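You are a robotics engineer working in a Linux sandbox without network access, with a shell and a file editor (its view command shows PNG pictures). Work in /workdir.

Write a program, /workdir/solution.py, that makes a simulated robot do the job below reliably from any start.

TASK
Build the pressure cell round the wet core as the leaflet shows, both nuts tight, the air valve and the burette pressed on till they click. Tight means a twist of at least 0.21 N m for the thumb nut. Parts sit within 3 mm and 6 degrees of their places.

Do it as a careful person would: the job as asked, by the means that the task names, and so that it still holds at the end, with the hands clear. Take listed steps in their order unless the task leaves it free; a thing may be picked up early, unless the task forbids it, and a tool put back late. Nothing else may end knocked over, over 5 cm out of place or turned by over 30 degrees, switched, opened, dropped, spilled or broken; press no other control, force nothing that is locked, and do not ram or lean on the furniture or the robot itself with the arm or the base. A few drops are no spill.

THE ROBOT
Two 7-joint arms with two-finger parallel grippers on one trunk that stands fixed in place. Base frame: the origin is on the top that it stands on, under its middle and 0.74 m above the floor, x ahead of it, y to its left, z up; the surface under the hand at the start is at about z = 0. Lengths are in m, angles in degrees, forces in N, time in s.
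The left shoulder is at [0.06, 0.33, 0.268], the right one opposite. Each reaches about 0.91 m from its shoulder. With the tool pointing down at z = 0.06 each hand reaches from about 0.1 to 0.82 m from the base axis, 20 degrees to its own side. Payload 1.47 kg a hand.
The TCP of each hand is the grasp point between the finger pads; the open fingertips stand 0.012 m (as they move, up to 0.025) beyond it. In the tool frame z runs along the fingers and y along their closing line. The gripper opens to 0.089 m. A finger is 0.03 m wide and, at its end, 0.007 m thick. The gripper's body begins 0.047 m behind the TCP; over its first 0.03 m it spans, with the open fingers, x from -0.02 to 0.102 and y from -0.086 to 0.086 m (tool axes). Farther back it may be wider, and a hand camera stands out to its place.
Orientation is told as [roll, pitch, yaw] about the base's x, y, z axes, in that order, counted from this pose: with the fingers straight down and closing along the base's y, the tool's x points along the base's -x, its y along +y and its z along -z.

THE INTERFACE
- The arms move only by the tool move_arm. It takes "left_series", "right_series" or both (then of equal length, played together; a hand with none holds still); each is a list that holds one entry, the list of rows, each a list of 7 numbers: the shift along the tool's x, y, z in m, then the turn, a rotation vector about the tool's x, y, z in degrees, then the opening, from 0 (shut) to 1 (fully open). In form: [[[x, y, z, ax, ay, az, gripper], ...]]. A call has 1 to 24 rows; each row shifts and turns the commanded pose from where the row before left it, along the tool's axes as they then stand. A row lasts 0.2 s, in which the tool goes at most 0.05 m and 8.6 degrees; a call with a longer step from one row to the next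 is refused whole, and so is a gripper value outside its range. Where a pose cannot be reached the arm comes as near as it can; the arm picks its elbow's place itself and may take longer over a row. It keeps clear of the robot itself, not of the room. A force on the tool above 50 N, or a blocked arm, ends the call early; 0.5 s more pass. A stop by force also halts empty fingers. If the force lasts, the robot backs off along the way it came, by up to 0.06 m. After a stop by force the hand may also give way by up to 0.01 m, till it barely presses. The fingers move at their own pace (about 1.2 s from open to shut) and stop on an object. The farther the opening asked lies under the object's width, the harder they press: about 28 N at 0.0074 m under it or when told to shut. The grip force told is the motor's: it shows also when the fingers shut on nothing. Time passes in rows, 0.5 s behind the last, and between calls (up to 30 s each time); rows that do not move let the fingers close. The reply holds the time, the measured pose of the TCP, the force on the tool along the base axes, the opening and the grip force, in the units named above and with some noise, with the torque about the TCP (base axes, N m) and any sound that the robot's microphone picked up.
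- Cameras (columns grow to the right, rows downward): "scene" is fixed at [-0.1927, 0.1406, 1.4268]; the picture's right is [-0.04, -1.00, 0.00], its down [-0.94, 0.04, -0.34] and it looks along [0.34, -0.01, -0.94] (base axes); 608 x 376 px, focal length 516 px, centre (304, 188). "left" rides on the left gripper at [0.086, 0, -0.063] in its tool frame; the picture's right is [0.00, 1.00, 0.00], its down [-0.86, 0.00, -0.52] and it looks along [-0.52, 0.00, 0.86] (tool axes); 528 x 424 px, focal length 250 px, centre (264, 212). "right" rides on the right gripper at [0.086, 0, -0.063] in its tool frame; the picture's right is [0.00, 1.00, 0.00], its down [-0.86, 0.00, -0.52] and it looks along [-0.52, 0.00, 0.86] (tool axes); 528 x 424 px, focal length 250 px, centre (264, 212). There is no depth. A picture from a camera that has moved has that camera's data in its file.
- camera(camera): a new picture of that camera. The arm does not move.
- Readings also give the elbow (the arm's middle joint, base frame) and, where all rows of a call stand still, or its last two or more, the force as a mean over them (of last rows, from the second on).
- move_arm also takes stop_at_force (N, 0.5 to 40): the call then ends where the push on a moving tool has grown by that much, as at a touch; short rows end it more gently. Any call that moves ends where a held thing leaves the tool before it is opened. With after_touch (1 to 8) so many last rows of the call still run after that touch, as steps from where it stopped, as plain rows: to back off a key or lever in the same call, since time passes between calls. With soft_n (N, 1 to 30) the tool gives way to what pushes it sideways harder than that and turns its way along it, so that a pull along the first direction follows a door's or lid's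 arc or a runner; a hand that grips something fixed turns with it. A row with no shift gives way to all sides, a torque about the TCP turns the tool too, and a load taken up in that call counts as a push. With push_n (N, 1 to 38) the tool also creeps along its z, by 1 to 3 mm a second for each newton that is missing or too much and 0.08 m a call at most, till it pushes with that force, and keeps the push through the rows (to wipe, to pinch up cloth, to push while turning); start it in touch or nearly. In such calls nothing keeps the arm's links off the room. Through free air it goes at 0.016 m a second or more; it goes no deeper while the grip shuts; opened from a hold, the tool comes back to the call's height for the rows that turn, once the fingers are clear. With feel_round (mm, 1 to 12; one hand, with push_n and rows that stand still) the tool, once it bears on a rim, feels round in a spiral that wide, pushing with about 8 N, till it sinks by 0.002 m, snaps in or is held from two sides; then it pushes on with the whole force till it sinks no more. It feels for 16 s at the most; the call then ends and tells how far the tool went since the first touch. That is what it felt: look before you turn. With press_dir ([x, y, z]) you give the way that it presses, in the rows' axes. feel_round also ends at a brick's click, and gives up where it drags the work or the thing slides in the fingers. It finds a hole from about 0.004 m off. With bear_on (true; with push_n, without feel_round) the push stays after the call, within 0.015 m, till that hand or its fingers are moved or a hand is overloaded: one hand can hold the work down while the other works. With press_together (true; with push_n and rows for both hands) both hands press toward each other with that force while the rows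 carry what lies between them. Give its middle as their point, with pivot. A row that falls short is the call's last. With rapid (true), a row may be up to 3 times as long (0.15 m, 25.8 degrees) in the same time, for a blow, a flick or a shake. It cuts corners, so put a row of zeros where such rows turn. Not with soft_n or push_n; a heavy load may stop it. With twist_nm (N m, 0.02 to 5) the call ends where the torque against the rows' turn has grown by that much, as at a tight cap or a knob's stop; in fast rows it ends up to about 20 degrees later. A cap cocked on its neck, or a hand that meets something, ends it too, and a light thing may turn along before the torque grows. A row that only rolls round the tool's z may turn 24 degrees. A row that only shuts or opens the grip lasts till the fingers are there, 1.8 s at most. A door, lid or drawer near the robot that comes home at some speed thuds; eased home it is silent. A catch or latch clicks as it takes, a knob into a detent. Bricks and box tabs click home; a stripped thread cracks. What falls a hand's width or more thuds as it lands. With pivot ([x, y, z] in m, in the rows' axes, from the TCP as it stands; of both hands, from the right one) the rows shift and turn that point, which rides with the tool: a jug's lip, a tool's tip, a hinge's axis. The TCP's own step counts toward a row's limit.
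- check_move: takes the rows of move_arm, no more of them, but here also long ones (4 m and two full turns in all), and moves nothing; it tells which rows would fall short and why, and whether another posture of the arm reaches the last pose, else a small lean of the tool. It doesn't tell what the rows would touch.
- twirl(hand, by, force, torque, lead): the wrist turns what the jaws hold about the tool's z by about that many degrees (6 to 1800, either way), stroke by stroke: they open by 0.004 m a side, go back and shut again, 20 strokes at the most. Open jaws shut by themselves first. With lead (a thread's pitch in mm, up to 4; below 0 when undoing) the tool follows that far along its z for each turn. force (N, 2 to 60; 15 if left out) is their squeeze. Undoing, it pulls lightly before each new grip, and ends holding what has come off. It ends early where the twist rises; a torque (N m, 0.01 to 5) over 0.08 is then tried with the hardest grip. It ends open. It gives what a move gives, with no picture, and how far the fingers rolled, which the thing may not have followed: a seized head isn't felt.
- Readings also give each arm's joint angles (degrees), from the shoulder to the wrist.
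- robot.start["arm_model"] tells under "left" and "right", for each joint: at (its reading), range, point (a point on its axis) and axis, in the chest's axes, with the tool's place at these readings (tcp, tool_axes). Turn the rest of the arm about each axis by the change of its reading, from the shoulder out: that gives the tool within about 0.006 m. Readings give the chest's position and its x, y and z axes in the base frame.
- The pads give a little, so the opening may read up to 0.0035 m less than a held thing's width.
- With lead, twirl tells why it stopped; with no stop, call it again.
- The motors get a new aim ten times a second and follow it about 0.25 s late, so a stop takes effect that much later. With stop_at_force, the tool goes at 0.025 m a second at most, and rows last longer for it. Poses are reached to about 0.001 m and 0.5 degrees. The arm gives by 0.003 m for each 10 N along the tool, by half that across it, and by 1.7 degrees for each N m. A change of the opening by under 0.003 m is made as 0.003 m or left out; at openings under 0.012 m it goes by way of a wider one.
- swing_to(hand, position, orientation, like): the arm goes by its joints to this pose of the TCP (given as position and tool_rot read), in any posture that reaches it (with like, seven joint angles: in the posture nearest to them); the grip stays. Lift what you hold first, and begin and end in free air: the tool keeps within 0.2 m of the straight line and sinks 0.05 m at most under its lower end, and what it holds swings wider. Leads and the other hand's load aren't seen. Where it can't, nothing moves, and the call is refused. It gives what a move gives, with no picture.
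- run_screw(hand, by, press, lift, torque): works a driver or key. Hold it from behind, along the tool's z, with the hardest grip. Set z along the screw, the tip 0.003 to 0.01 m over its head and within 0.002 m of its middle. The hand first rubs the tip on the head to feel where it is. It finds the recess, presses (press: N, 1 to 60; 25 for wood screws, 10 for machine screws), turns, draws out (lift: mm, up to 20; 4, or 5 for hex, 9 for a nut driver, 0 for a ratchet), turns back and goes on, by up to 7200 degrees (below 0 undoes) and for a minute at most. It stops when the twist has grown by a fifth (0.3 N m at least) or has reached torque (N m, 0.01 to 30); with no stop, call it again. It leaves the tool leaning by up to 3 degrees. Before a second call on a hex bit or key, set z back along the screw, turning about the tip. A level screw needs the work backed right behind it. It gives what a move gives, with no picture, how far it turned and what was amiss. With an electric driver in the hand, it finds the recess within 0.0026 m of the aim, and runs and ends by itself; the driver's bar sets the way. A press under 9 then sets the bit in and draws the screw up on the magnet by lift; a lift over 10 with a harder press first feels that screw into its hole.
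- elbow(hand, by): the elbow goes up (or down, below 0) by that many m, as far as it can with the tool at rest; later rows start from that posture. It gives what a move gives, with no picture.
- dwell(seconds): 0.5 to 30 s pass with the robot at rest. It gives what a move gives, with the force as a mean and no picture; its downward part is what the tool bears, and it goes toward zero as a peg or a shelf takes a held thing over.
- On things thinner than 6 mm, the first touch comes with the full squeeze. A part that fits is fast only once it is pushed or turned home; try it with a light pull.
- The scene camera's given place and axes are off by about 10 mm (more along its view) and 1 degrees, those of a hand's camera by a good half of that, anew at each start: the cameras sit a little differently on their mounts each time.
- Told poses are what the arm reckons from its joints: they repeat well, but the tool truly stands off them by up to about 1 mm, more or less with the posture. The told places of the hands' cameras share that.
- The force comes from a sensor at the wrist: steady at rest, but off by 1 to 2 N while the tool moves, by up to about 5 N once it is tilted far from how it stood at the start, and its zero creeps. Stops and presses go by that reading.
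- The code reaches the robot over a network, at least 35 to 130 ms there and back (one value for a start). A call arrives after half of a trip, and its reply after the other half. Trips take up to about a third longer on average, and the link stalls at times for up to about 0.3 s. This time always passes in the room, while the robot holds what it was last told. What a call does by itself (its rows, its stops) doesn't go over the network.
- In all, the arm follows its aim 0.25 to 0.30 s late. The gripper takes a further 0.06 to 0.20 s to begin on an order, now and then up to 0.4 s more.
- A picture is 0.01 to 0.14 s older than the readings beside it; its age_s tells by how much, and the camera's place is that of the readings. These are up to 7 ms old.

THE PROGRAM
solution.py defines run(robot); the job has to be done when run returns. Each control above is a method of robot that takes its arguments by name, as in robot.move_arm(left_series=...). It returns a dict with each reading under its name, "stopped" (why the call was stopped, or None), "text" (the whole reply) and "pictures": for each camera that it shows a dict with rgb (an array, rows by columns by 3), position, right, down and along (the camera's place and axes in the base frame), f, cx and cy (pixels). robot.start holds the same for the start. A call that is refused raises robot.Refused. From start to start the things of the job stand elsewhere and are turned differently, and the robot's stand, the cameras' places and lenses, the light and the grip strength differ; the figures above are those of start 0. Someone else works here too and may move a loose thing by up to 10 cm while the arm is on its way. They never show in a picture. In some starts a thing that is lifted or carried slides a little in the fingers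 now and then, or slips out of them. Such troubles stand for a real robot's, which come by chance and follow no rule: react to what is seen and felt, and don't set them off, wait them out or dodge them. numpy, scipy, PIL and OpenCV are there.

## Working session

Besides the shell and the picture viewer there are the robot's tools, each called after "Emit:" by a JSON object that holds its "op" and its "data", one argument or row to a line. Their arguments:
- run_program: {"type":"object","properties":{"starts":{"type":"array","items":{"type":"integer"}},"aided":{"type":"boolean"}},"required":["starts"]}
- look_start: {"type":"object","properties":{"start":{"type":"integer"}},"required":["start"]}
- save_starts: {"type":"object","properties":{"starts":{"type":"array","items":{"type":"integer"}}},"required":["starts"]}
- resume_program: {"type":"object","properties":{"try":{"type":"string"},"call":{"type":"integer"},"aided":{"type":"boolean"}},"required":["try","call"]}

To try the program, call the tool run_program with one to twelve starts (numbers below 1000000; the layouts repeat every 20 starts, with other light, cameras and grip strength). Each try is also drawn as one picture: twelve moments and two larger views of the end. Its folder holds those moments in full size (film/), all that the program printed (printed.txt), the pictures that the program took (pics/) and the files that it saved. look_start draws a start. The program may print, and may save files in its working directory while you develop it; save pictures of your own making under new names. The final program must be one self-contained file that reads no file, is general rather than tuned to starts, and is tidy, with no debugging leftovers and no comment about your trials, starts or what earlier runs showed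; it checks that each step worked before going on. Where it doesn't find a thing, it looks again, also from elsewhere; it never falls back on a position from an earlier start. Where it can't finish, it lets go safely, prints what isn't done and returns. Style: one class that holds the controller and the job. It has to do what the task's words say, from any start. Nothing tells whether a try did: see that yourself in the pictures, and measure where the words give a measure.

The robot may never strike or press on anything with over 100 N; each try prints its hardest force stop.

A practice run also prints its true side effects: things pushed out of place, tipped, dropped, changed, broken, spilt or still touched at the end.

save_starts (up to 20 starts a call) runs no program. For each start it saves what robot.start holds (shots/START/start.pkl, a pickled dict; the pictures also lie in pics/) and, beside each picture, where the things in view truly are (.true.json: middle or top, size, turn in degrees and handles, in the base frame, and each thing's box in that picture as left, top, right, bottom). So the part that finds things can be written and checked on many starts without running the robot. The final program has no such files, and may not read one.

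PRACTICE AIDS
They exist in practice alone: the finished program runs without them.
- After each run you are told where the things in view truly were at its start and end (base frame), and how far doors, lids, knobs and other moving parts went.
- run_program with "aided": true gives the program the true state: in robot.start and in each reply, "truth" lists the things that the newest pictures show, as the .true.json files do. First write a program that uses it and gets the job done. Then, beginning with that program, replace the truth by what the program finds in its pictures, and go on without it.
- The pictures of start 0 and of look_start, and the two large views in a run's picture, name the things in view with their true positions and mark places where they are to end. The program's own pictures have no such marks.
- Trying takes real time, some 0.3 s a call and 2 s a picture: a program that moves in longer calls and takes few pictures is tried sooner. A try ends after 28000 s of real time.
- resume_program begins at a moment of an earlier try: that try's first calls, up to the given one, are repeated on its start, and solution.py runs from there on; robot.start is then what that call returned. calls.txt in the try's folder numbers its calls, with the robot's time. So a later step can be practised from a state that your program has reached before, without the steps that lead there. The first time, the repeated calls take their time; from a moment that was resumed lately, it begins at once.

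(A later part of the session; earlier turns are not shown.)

View /workdir/v/sheet0.png

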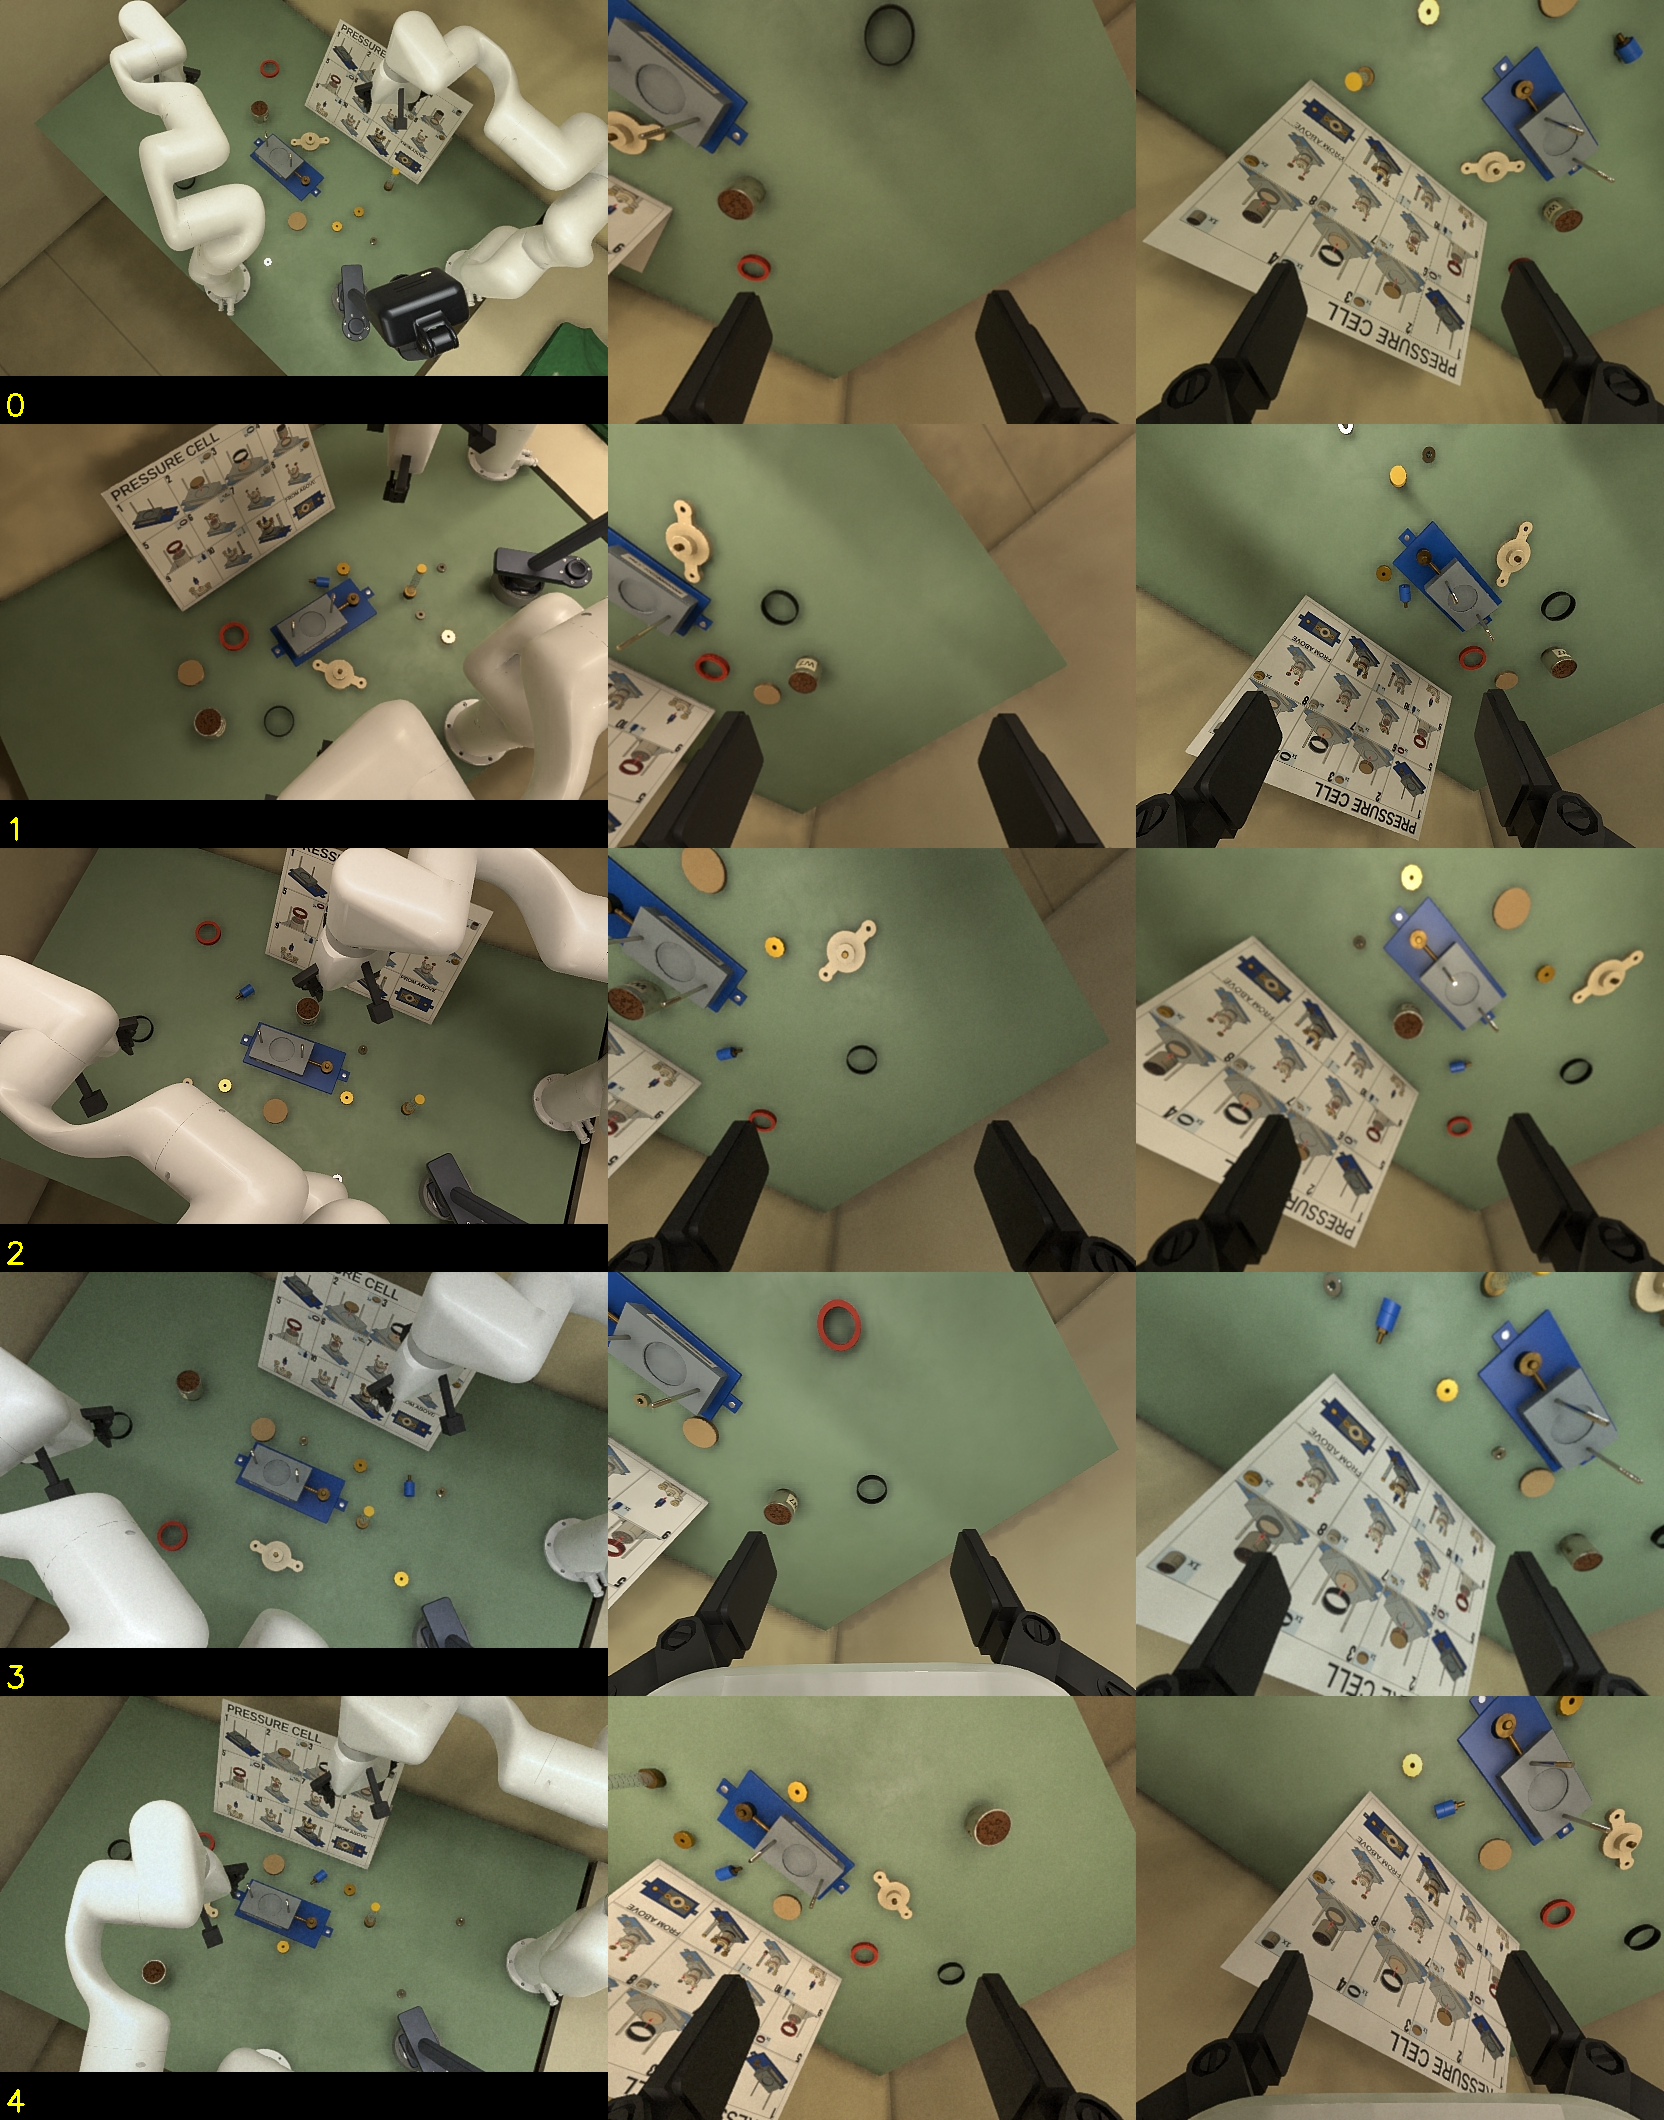

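View /workdir/v/sheet3.png

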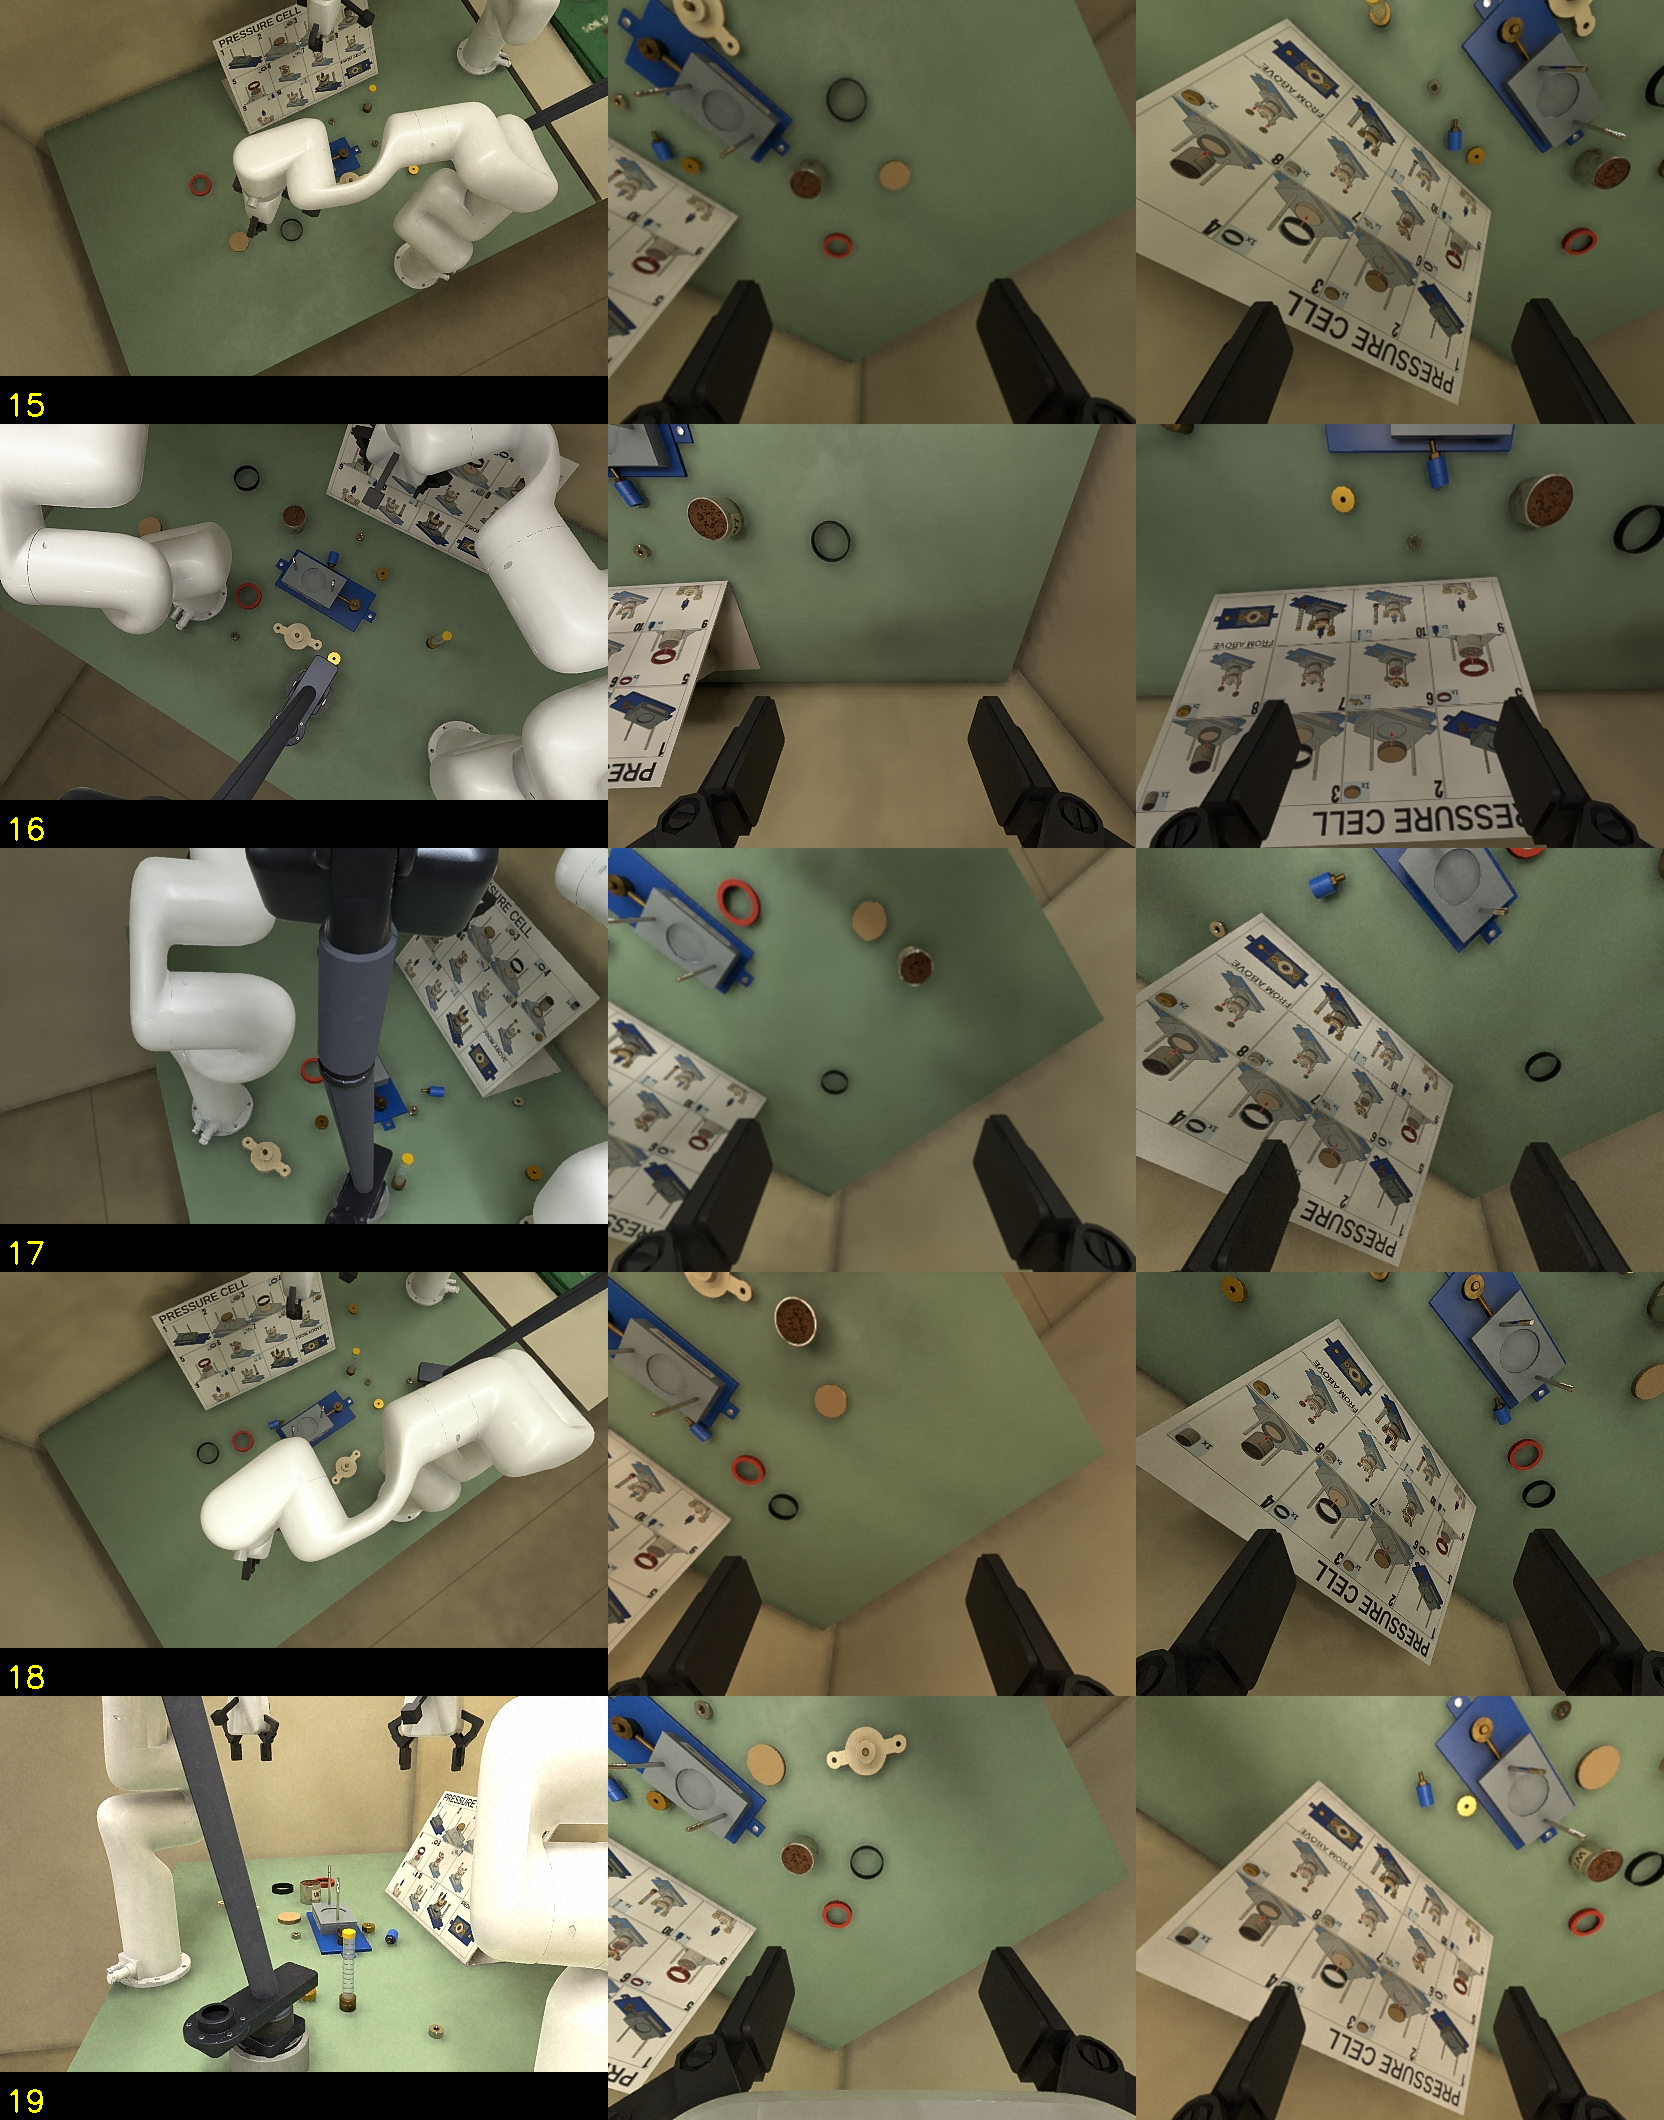

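```bash
cd /workdir; cat > solution.py <<'E'
import numpy as np, cv2, time, pickle
from scipy.spatial.transform import Rotation as Rot
R0=np.diag([-1.,1,-1])
def rpy(r,p,y): return Rot.from_euler('xyz',[r,p,y],degrees=True).as_matrix()@R0
class C:
    def __init__(s,robot):
        s.r=robot; s.last=robot.start
        s.p={h:np.array(s.last[h+'_position']) for h in('left','right')}
        s.R={h:rpy(*s.last[h+'_tool_rot']) for h in('left','right')}
        s.g={'left':1.,'right':1.}
    def go(s,h,p,R,**k):
        p=np.array(p,float)
        rv=Rot.from_matrix(s.R[h].T@R).as_rotvec()
        n=int(max(1,np.ceil(np.linalg.norm(p-s.p[h])/0.04),np.ceil(np.degrees(np.linalg.norm(rv))/8)))
        rows=[];Rc=s.R[h]
        for i in range(n):
            rows.append([*(Rc.T@(p-s.p[h])/n),*np.degrees(rv/n),s.g[h]])
            Rc=Rc@Rot.from_rotvec(rv/n).as_matrix()
        for i in range(0,n,24):
            t=time.time()
            s.last=s.r.move_arm(**{h+'_series':[[list(map(float,r)) for r in rows[i:i+24]]]},**k)
            print('dt',time.time()-t,list(s.last['pictures']) if s.last.get('pictures') else None)
        s.p[h]=p;s.R[h]=R
        print(p,s.last[h+'_position'],s.last[h+'_tool_rot'],s.last['stopped'],s.last[h+'_joint angles'])
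    def cam(s,h,pos,yaw,down):
        R=rpy(0,-(90-down-31.1),yaw)
        s.go(h,np.array(pos)-R@np.array([0.086,0,-0.063]),R)
def run(robot):
    c=C(robot)
    h='left'
    print(robot.check_move(left_series=[[[0,0,0.1,0,0,0,1]]]))
    c.go('right',[0.25,-0.35,0.4],rpy(0,0,0))
    print(c.last['text']); print(c.last.keys())
    ctr=np.array([0.532,-0.123,0]); a=np.radians(140); n=np.array([np.cos(a),np.sin(a),0]); t=np.array([np.sin(a),-np.cos(a),0])
    c.go(h,[0.4,0.2,0.33],rpy(0,0,-40))
    for z,dn,d in((0.30,32,0.27),(0.25,42,0.25)):
      for u in (0.14,0.05,-0.05,-0.14):
        c.cam(h,ctr+n*d+t*u+[0,0,z],-40,dn)
        r=robot.camera(camera=h)
    print(r['text'])
E
```

```text
(no output)
```

Emit:
{"op": "run_program", "data": {
  "starts": [0]
}}

```text
start 0: the program ran to its end; ended at 17 s after 19 calls; force stops 0; side effects: none; picture: runs/003_start0/film.png
truly, at the start (base frame, m): porous disc middle [0.224, 0.134, 0.006], turned 146.0 degrees; seal sleeve middle [0.362, 0.457, 0.008], turned -158.0 degrees; wet core middle [0.564, 0.235, 0.025], turned -22.0 degrees; seal collar middle [0.727, 0.204, 0.007], turned 145.0 degrees; cell head middle [0.469, 0.087, 0.018], turned 92.0 degrees; spacer middle [0.159, -0.078, 0.005], turned 176.0 degrees; spacer middle [0.109, 0.219, 0.005], turned -148.0 degrees; air valve middle [0.285, 0.247, 0.011], turned -129.0 degrees; burette middle [0.319, -0.134, 0.064], turned 134.0 degrees; thumb nut middle [0.202, 0.023, 0.008], turned -122.0 degrees; thumb nut middle [0.243, -0.042, 0.008], turned -68.0 degrees; leaflet middle [0.532, -0.123, 0.133], turned -130.0 degrees
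truly, at the end (base frame, m): porous disc middle [0.224, 0.134, 0.006], turned 146.0 degrees; seal sleeve middle [0.362, 0.457, 0.008], turned -158.0 degrees; wet core middle [0.564, 0.235, 0.025], turned -22.0 degrees; seal collar middle [0.727, 0.204, 0.007], turned 145.0 degrees; cell head middle [0.469, 0.087, 0.018], turned 92.0 degrees; spacer middle [0.159, -0.078, 0.005], turned 176.0 degrees; air valve middle [0.285, 0.247, 0.011], turned -129.0 degrees; burette middle [0.319, -0.134, 0.064], turned 134.0 degrees; thumb nut middle [0.202, 0.023, 0.008], turned -122.0 degrees; thumb nut middle [0.243, -0.042, 0.008], turned -68.0 degrees; leaflet middle [0.532, -0.123, 0.133], turned -130.0 degrees
 0.01, 0.0]
left_gripper_width: 0.0889
left_finger_force: 0.1
left_joint angles: [-73.4, -16.2, 52.2, 112.8, 13.1, 77.7, 154.7]
left_elbow: [0.0848, 0.2689, 0.5581]
right_position: [0.2507, -0.35, 0.4001]
right_tool_rot: [0.0, 0.0, 0.0]
right_wrist_force: [0.0, 0.2, 0.0]
right_moment: [-0.01, -0.01, 0.0]
right_gripper_width: 0.0889
right_finger_force: 0.0
right_joint angles: [35.5, -57.0, -17.0, 127.2, -14.9, 108.1, -158.6]
right_elbow: [-0.1089, -0.4691, 0.4701]
right joints allow a turn about the tool's z of: [360.0, -110.0]
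chest position: [0.0, 0.0001, 0.268]
chest axes: [[1.0, 0.0, 0.0], [0.0, 1.0, 0.0], [0.0, 0.0, 1.0]]
dict_keys(['stopped', 'text', 'clock', 'left_position', 'left_tool_rot', 'left_wrist_force', 'left_moment', 'left_gripper_width', 'left_finger_force', 'left_joint angles', 'left_elbow', 'right_position', 'right_tool_rot', 'right_wrist_force', 'right_moment', 'right_gripper_width', 'right_finger_force', 'right_joint angles', 'right_elbow', "right joints allow a turn about the tool's z of", 'chest position', 'chest axes', 'pictures'])
dt 1.9515893459320068 None
[0.4  0.2  0.33] [0.3994, 0.1996, 0.3305] [0.4, 0.0, -40.2] None [-45.0, -38.9, 47.3, 120.6, 27.2, 88.1, 134.1]
dt 2.429701566696167 None
[0.49574459 0.09017892 0.28272614] [0.4954, 0.0906, 0.2829] [-0.3, -26.6, -39.8] None [-45.1, -32.6, 62.1, 128.2, 51.0, 51.6, 132.0]
dt 1.3726797103881836 None
[0.4378937  0.02123492 0.28272614] [0.4376, 0.0212, 0.2828] [0.0, -26.9, -39.8] None [-35.8, -41.2, 62.8, 130.2, 54.3, 52.9, 141.4]
dt 1.553314208984375 None
[ 0.37361494 -0.05536952  0.28272614] [0.3739, -0.0551, 0.2833] [0.0, -26.9, -39.8] None [-29.9, -48.5, 66.8, 127.8, 56.4, 55.5, 153.2]
dt 1.409742832183838 None
[ 0.31576406 -0.12431352  0.28272614] [0.3161, -0.1241, 0.2831] [0.0, -26.9, -39.8] None [-27.6, -52.8, 72.0, 121.9, 56.5, 57.5, 164.7]
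dt 2.708860397338867 None
[0.50754338 0.08027856 0.21472113] [0.508, 0.0806, 0.2146] [-0.3, -16.8, -40.0] None [-64.7, -31.4, 83.7, 123.0, 48.1, 52.9, 134.9]
dt 1.5121212005615234 None
[0.4496925  0.01133456 0.21472113] [0.4496, 0.0122, 0.2149] [0.0, -16.9, -39.8] None [-51.2, -37.3, 80.2, 125.2, 50.7, 53.8, 144.1]
dt 1.4069218635559082 None
[ 0.38541374 -0.06526989  0.21472113] [0.3853, -0.0654, 0.2155] [0.0, -16.9, -39.8] None [-42.8, -43.7, 81.6, 122.7, 53.3, 56.7, 155.1]
dt 1.7314033508300781 None
[ 0.32756285 -0.13421389  0.21472113] [0.3284, -0.1342, 0.215] [0.0, -16.9, -39.8] None [-39.7, -47.8, 85.7, 116.7, 54.0, 59.0, 165.8]
taken
```

```bash
cd /workdir; ls runs/003_start0 runs/003_start0/*/; head -30 runs/003_start0/printed.txt; cat runs/003_start0/calls.txt | cut -c1-200
cat > mont.py <<'E'
import sys,cv2,numpy as np
# mont.py out cols scale files...
out=sys.argv[1];cols=int(sys.argv[2]);sc=float(sys.argv[3])
ims=[]
for f in sys.argv[4:]:
    im=cv2.imread(f); im=cv2.resize(im,None,fx=sc,fy=sc,interpolation=cv2.INTER_CUBIC if sc>1 else cv2.INTER_AREA)
    cv2.putText(im,f.split('/')[-1][:14],(3,14),0,0.45,(0,255,255),1); ims.append(im)
H=max(i.shape[0] for i in ims);W=max(i.shape[1] for i in ims)
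ims=[cv2.copyMakeBorder(i,0,H-i.shape[0],0,W-i.shape[1],0) for i in ims]
while len(ims)%cols: ims.append(np.zeros_like(ims[0]))
cv2.imwrite(out,np.vstack([np.hstack(ims[i:i+cols]) for i in range(0,len(ims),cols)]))
E
```

```text
runs/003_start0:
calls.txt
film
film.png
pics
printed.txt
solution.py

runs/003_start0/film/:
00_0s.png
01_0s.png
02_5s.png
03_5s.png
04_5s.png
05_10s.png
06_10s.png
07_17s.png
08_17s.png
09_17s.png
10_17s.png
11_17s.png

runs/003_start0/pics/:
000_left.json
000_left.png
000_right.json
000_right.png
000_scene.json
000_scene.png
006_left.json
006_left.png
008_left.json
008_left.png
010_left.json
010_left.png
013_left.json
013_left.png
015_left.json
015_left.png
017_left.json
017_left.png
019_left.json
019_left.png
022_left.json
022_left.png
{'stopped': None, 'text': 'every row is in reach', 'every row is in reach': '', 'pictures': {}}
dt 2.7551846504211426 None
[ 0.25 -0.35  0.4 ] [0.2507, -0.35, 0.4001] [0.0, 0.0, 0.0] None [35.5, -57.0, -17.0, 127.2, -14.9, 108.1, -158.6]
clock: 3.1
left_position: [0.4785, 0.435, 0.3117]
left_tool_rot: [0.0, 0.1, -0.1]
left_wrist_force: [0.0, 0.1, 0.0]
left_moment: [-0.01, 0.01, 0.0]
left_gripper_width: 0.0889
left_finger_force: 0.1
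left_joint angles: [-73.4, -16.2, 52.2, 112.8, 13.1, 77.7, 154.7]
left_elbow: [0.0848, 0.2689, 0.5581]
right_position: [0.2507, -0.35, 0.4001]
right_tool_rot: [0.0, 0.0, 0.0]
right_wrist_force: [0.0, 0.2, 0.0]
right_moment: [-0.01, -0.01, 0.0]
right_gripper_width: 0.0889
right_finger_force: 0.0
right_joint angles: [35.5, -57.0, -17.0, 127.2, -14.9, 108.1, -158.6]
right_elbow: [-0.1089, -0.4691, 0.4701]
right joints allow a turn about the tool's z of: [360.0, -110.0]
chest position: [0.0, 0.0001, 0.268]
chest axes: [[1.0, 0.0, 0.0], [0.0, 1.0, 0.0], [0.0, 0.0, 1.0]]
dict_keys(['stopped', 'text', 'clock', 'left_position', 'left_tool_rot', 'left_wrist_force', 'left_moment', 'left_gripper_width', 'left_finger_force', 'left_joint angles', 'left_elbow', 'right_position', 'right_tool_rot', 'right_wrist_force', 'right_moment', 'right_gripper_width', 'right_finger_force', 'right_joint angles', 'right_elbow', "right joints allow a turn about the tool's z of", 'chest position', 'chest axes', 'pictures'])
dt 1.9515893459320068 None
[0.4  0.2  0.33] [0.3994, 0.1996, 0.3305] [0.4, 0.0, -40.2] None [-45.0, -38.9, 47.3, 120.6, 27.2, 88.1, 134.1]
dt 2.429701566696167 None
[0.49574459 0.09017892 0.28272614] [0.4954, 0.0906, 0.2829] [-0.3, -26.6, -39.8] None [-45.1, -32.6, 62.1, 128.2, 51.0, 51.6, 132.0]
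dt 1.3726797103881836 None
[0.4378937  0.02123492 0.28272614] [0.4376, 0.0212, 0.2828] [0.0, -26.9, -39.8] None [-35.8, -41.2, 62.8, 130.2, 54.3, 52.9, 141.4]
1 0.1 s check_move
2 3.1 s move_arm
3 5.1 s move_arm
4 6.6 s move_arm
5 6.6 s camera
6 7.8 s move_arm
7 7.9 s camera
8 9.2 s move_arm
9 9.2 s camera
10 10.5 s move_arm
11 10.5 s camera
12 12.8 s move_arm
13 12.8 s camera
14 14.1 s move_arm
15 14.1 s camera
16 15.4 s move_arm
17 15.4 s camera
18 16.7 s move_arm
19 16.7 s camera
```

```bash
cd /workdir; python3 - <<'E'
import cv2,glob
import os
for f in sorted(glob.glob('runs/003_start0/pics/0*_left.png'))[1:]:
    im=cv2.imread(f); cv2.imwrite('v/L'+os.path.basename(f),im[::-1,::-1])
E
python3 mont.py v/m.png 4 0.9 v/L0*
```

```text
(no output)
```

View /workdir/v/m.png

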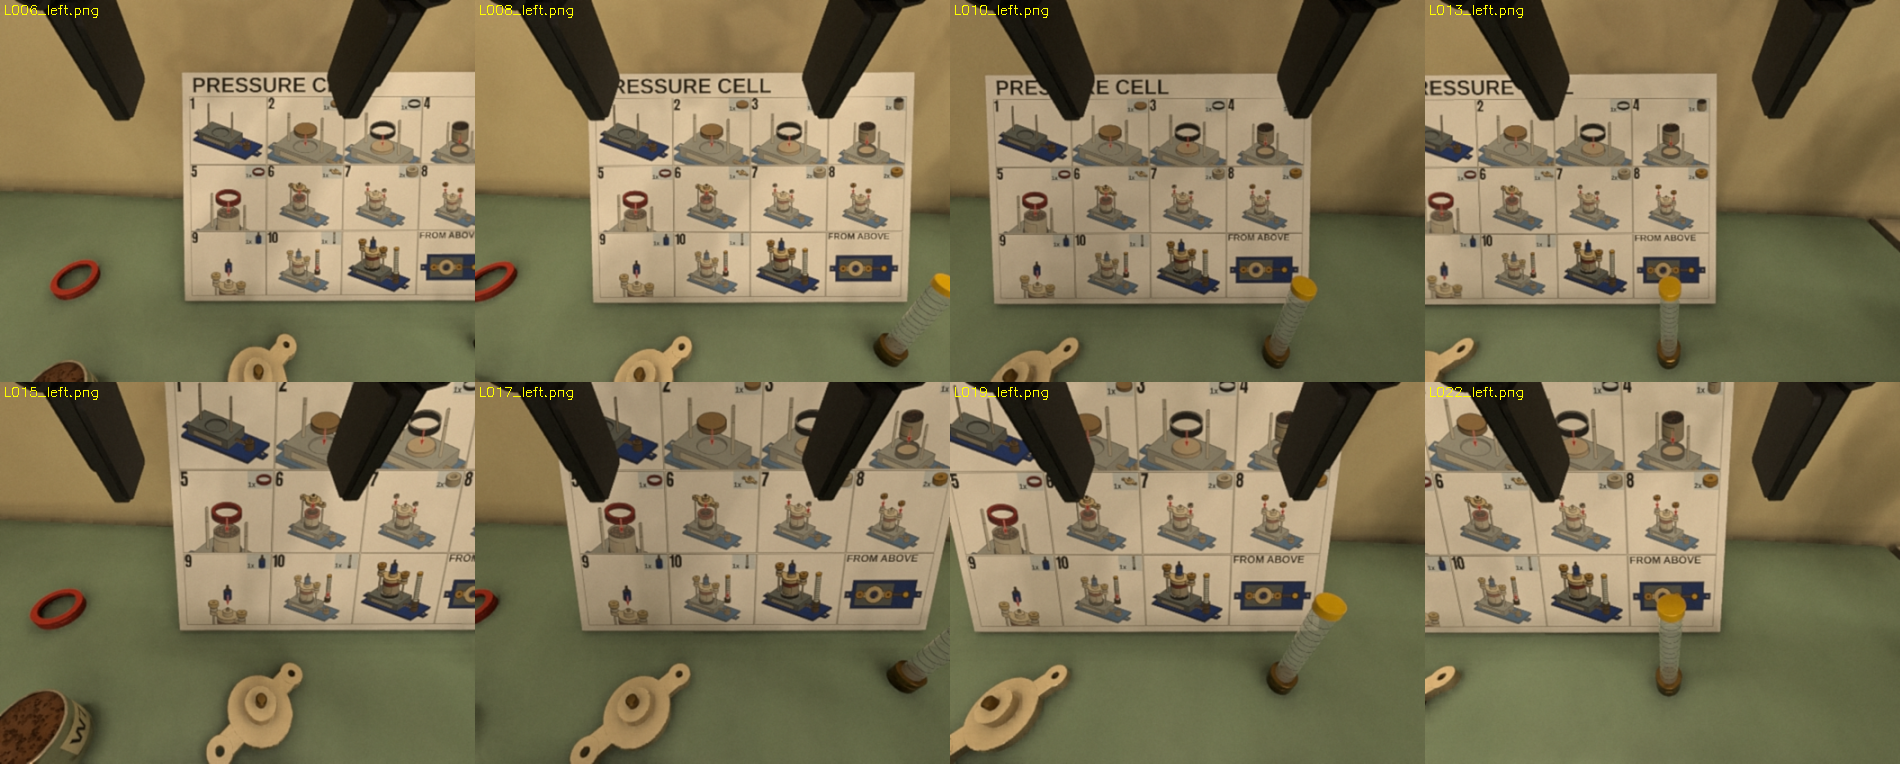

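```bash
cd /workdir; python3 - <<'E'
s=open('solution.py').read()
s=s[:s.index('def run(')]
s=s.replace("            print('dt',time.time()-t,list(s.last['pictures']) if s.last.get('pictures') else None)\n","")
open('lib0.py','w').write(s)
s+='''
def run(robot):
    c=C(robot)
    h='left'
    c.go('right',[0.25,-0.45,0.4],rpy(0,0,0))
    ctr=np.array([0.541,-0.107,0]); a=np.radians(134); n=np.array([np.cos(a),np.sin(a),0]); t=np.array([np.sin(a),-np.cos(a),0])
    c.go(h,[0.4,0.2,0.33],rpy(0,0,-46))
    N=n*np.cos(np.radians(20))+[0,0,np.sin(np.radians(20))]
    for z,dn,us in((0.20,25,(0.15,0.05,-0.05,-0.15)),(0.125,28,(-0.15,-0.05,0.05,0.15)),(0.05,40,(0.15,0.05,-0.05,-0.15))):
      for u in us:
        P=ctr+n*0.0965*(1-z/0.265)+[0,0,z]+t*u
        v=n*np.cos(np.radians(dn))+[0,0,np.sin(np.radians(dn))]
        c.cam(h,P+v*0.135,-46,dn)
        r=robot.camera(camera=h)
'''
open('solution.py','w').write(s)
E
```

```text
(no output)
```

Emit:
{"op": "run_program", "data": {
  "starts": [8]
}}

```text
start 8: the program ran to its end; ended at 22 s after 26 calls; force stops 0; side effects: none; picture: runs/004_start8/film.png
truly, at the start (base frame, m): porous disc middle [0.454, 0.097, 0.006], turned -50.0 degrees; seal sleeve middle [0.42, 0.379, 0.008], turned -133.0 degrees; wet core middle [0.562, 0.283, 0.025], turned 16.0 degrees; seal collar middle [0.23, 0.338, 0.007], turned 157.0 degrees; cell head middle [0.216, 0.134, 0.018], turned -109.0 degrees; spacer middle [0.136, -0.042, 0.005], turned 29.0 degrees; spacer middle [0.117, -0.128, 0.005], turned -154.0 degrees; air valve middle [0.385, 0.191, 0.011], turned -45.0 degrees; burette middle [0.066, -0.097, 0.064], turned 127.0 degrees; thumb nut middle [0.269, -0.147, 0.008], turned -61.0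 degrees; thumb nut middle [0.341, -0.069, 0.008], turned 14.0 degrees; leaflet middle [0.541, -0.107, 0.133], turned -136.0 degrees
truly, at the end (base frame, m): porous disc middle [0.454, 0.097, 0.006], turned -50.0 degrees; seal collar middle [0.23, 0.338, 0.007], turned 157.0 degrees; cell head middle [0.216, 0.134, 0.018], turned -109.0 degrees; spacer middle [0.136, -0.042, 0.005], turned 29.0 degrees; spacer middle [0.117, -0.128, 0.005], turned -154.0 degrees; air valve middle [0.385, 0.191, 0.011], turned -45.0 degrees; burette middle [0.066, -0.097, 0.064], turned 127.0 degrees; thumb nut middle [0.269, -0.147, 0.008], turned -61.0 degrees; thumb nut middle [0.341, -0.069, 0.008], turned 14.0 degrees; leaflet middle [0.541, -0.107, 0.133], turned -136.0 degrees
[ 0.25 -0.45  0.4 ] [0.2494, -0.4505, 0.3994] [0.1, 0.0, 0.0] None [47.8, -66.7, -29.0, 122.1, -30.2, 118.0, -159.9]
[0.4  0.2  0.33] [0.4002, 0.2, 0.3294] [-0.1, 0.1, -45.9] None [91.9, -42.0, -49.5, 120.1, -30.4, 90.2, -175.1]
[0.62146032 0.02561438 0.25272877] [0.6215, 0.025, 0.252] [0.1, -33.8, -46.3] None [138.6, -49.7, -95.3, 105.9, -61.1, 42.9, -163.5]
[ 0.54952634 -0.04385146  0.25272877] [0.55, -0.0433, 0.2527] [0.2, -33.9, -46.2] None [142.9, -43.1, -93.9, 112.3, -63.3, 40.5, -150.1]
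[ 0.47759236 -0.1133173   0.25272877] [0.4784, -0.113, 0.2528] [0.1, -33.9, -46.0] None [152.3, -37.5, -94.6, 114.0, -64.7, 40.4, -137.4]
[ 0.40565838 -0.18278313  0.25272877] [0.4067, -0.1822, 0.2533] [0.1, -33.8, -46.0] None [167.3, -34.2, -98.8, 111.2, -65.9, 43.3, -126.3]
[ 0.3886184  -0.16513772  0.17848512] [0.389, -0.1653, 0.1785] [-0.1, -30.8, -45.9] None [169.4, -36.2, -104.9, 117.8, -72.9, 38.8, -119.2]
[ 0.46055238 -0.09567188  0.17848512] [0.4606, -0.096, 0.1793] [-0.2, -30.9, -45.9] None [154.0, -38.7, -101.4, 120.5, -71.5, 35.3, -131.3]
[ 0.53248636 -0.02620604  0.17848512] [0.5326, -0.0267, 0.1785] [-0.2, -30.9, -45.9] None [143.8, -43.3, -101.3, 118.9, -68.7, 34.4, -145.4]
[0.60442034 0.04325979 0.17848512] [0.6047, 0.0431, 0.1784] [-0.1, -30.9, -45.9] None [137.7, -50.3, -101.8, 112.8, -65.7, 37.1, -160.2]
[0.59337115 0.05470157 0.10502985] [0.5933, 0.0552, 0.105] [-0.1, -18.8, -46.0] None [145.2, -53.6, -108.7, 109.1, -64.4, 45.9, -161.8]
[ 0.52143717 -0.01476427  0.10502985] [0.5219, -0.015, 0.1052] [0.1, -18.8, -46.0] None [152.0, -48.6, -108.4, 115.3, -66.4, 43.6, -148.2]
[ 0.44950319 -0.08423011  0.10502985] [0.4496, -0.0844, 0.1051] [-0.1, -18.8, -46.0] None [162.5, -45.5, -109.0, 117.1, -67.9, 43.7, -135.4]
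[ 0.37756921 -0.15369594  0.10502985] [0.379, -0.1531, 0.1056] [-0.1, -18.8, -45.9] None [175.4, -47.0, -109.1, 114.1, -70.7, 48.2, -123.6]
```

```bash
cd /workdir; rm v/L0*; python3 - <<'E'
import cv2,glob
import os
d=sorted(glob.glob('runs/*start8'))[-1]
for f in sorted(glob.glob(d+'/pics/0*_left.png'))[1:]:
    im=cv2.imread(f)[::-1,::-1]; cv2.imwrite('v/L'+os.path.basename(f),im[110:320,140:390])
E
python3 mont.py v/m.png 4 2 v/L0*
```

```text
(no output)
```

View /workdir/v/m.png

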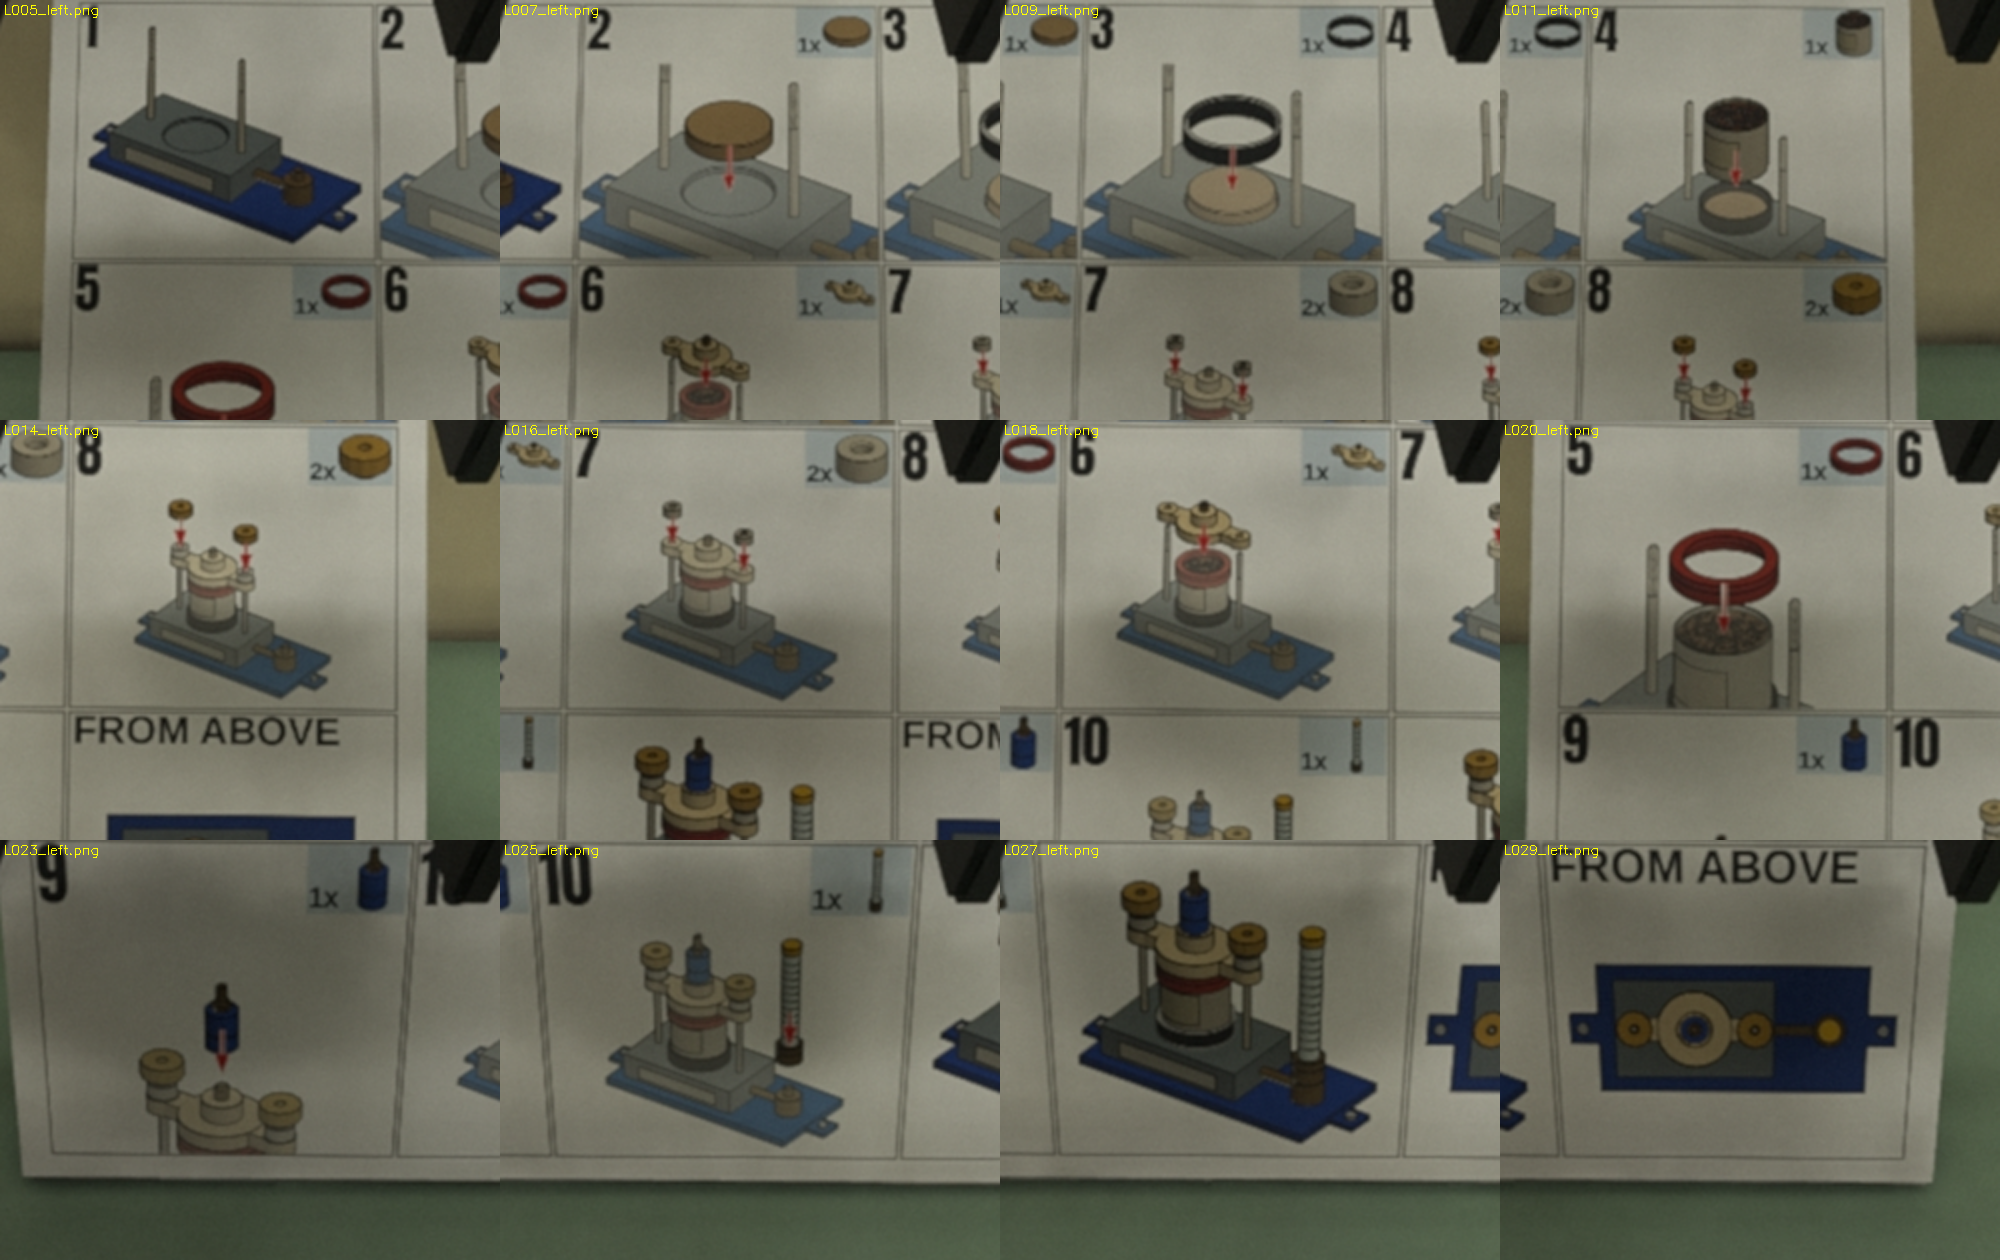

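```bash
cd /workdir; cp lib0.py solution.py; cat >> solution.py <<'E'
def look(c,h,P,yaw,down,d):
    v=np.array([np.cos(np.radians(yaw))*np.cos(np.radians(down)),np.sin(np.radians(yaw))*np.cos(np.radians(down)),-np.sin(np.radians(down))])
    c.cam(h,np.array(P)-v*d,yaw,down)
    r=c.r.camera(camera=h)
    p=r['pictures'][h]
    LOG.append((h,{k:v for k,v in r.items() if k!='pictures'},p))
LOG=[]
def run(robot):
    c=C(robot)
    h='left'
    c.go('right',[0.25,-0.45,0.4],rpy(0,0,0))
    B=[0.40,0.18,0.04]
    c.go(h,[0.4,0.2,0.33],rpy(0,0,0))
    for yaw,dn,d in((0,59,0.25),(0,88,0.25),(-45,88,0.25),(-45,59,0.22),(-45,35,0.2),(-90,59,0.25),(-130,59,0.25),(-60,59,0.3),(0,59,0.3),(45,59,0.25),(90,59,0.25)):
        look(c,h,B,yaw,dn,d)
    c.go(h,[0.4,0.2,0.33],rpy(0,0,0))
    for P,yaw in (([0.362,0.457,0.008],0),([0.564,0.235,0.03],-60),([0.727,0.204,0.007],-60),([0.469,0.087,0.018],-90),([0.319,-0.134,0.07],-60),([0.243,-0.042,0.008],-60),([0.224,0.134,0.006],-60),([0.285,0.247,0.011],-60),([0.159,-0.078,0.005],-100)):
        c.go(h,[P[0],P[1],0.25],rpy(0,0,yaw))
        if P[0]==0.319:
            look(c,h,P,yaw,59,0.2); look(c,h,P,yaw,30,0.17)
        else:
            look(c,h,P,yaw,80,0.14); look(c,h,P,yaw,50,0.135)
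        c.go(h,[P[0],P[1],0.25],rpy(0,0,yaw))
    pickle.dump(LOG,open('log.pkl','wb'))
E
```

```text
(no output)
```

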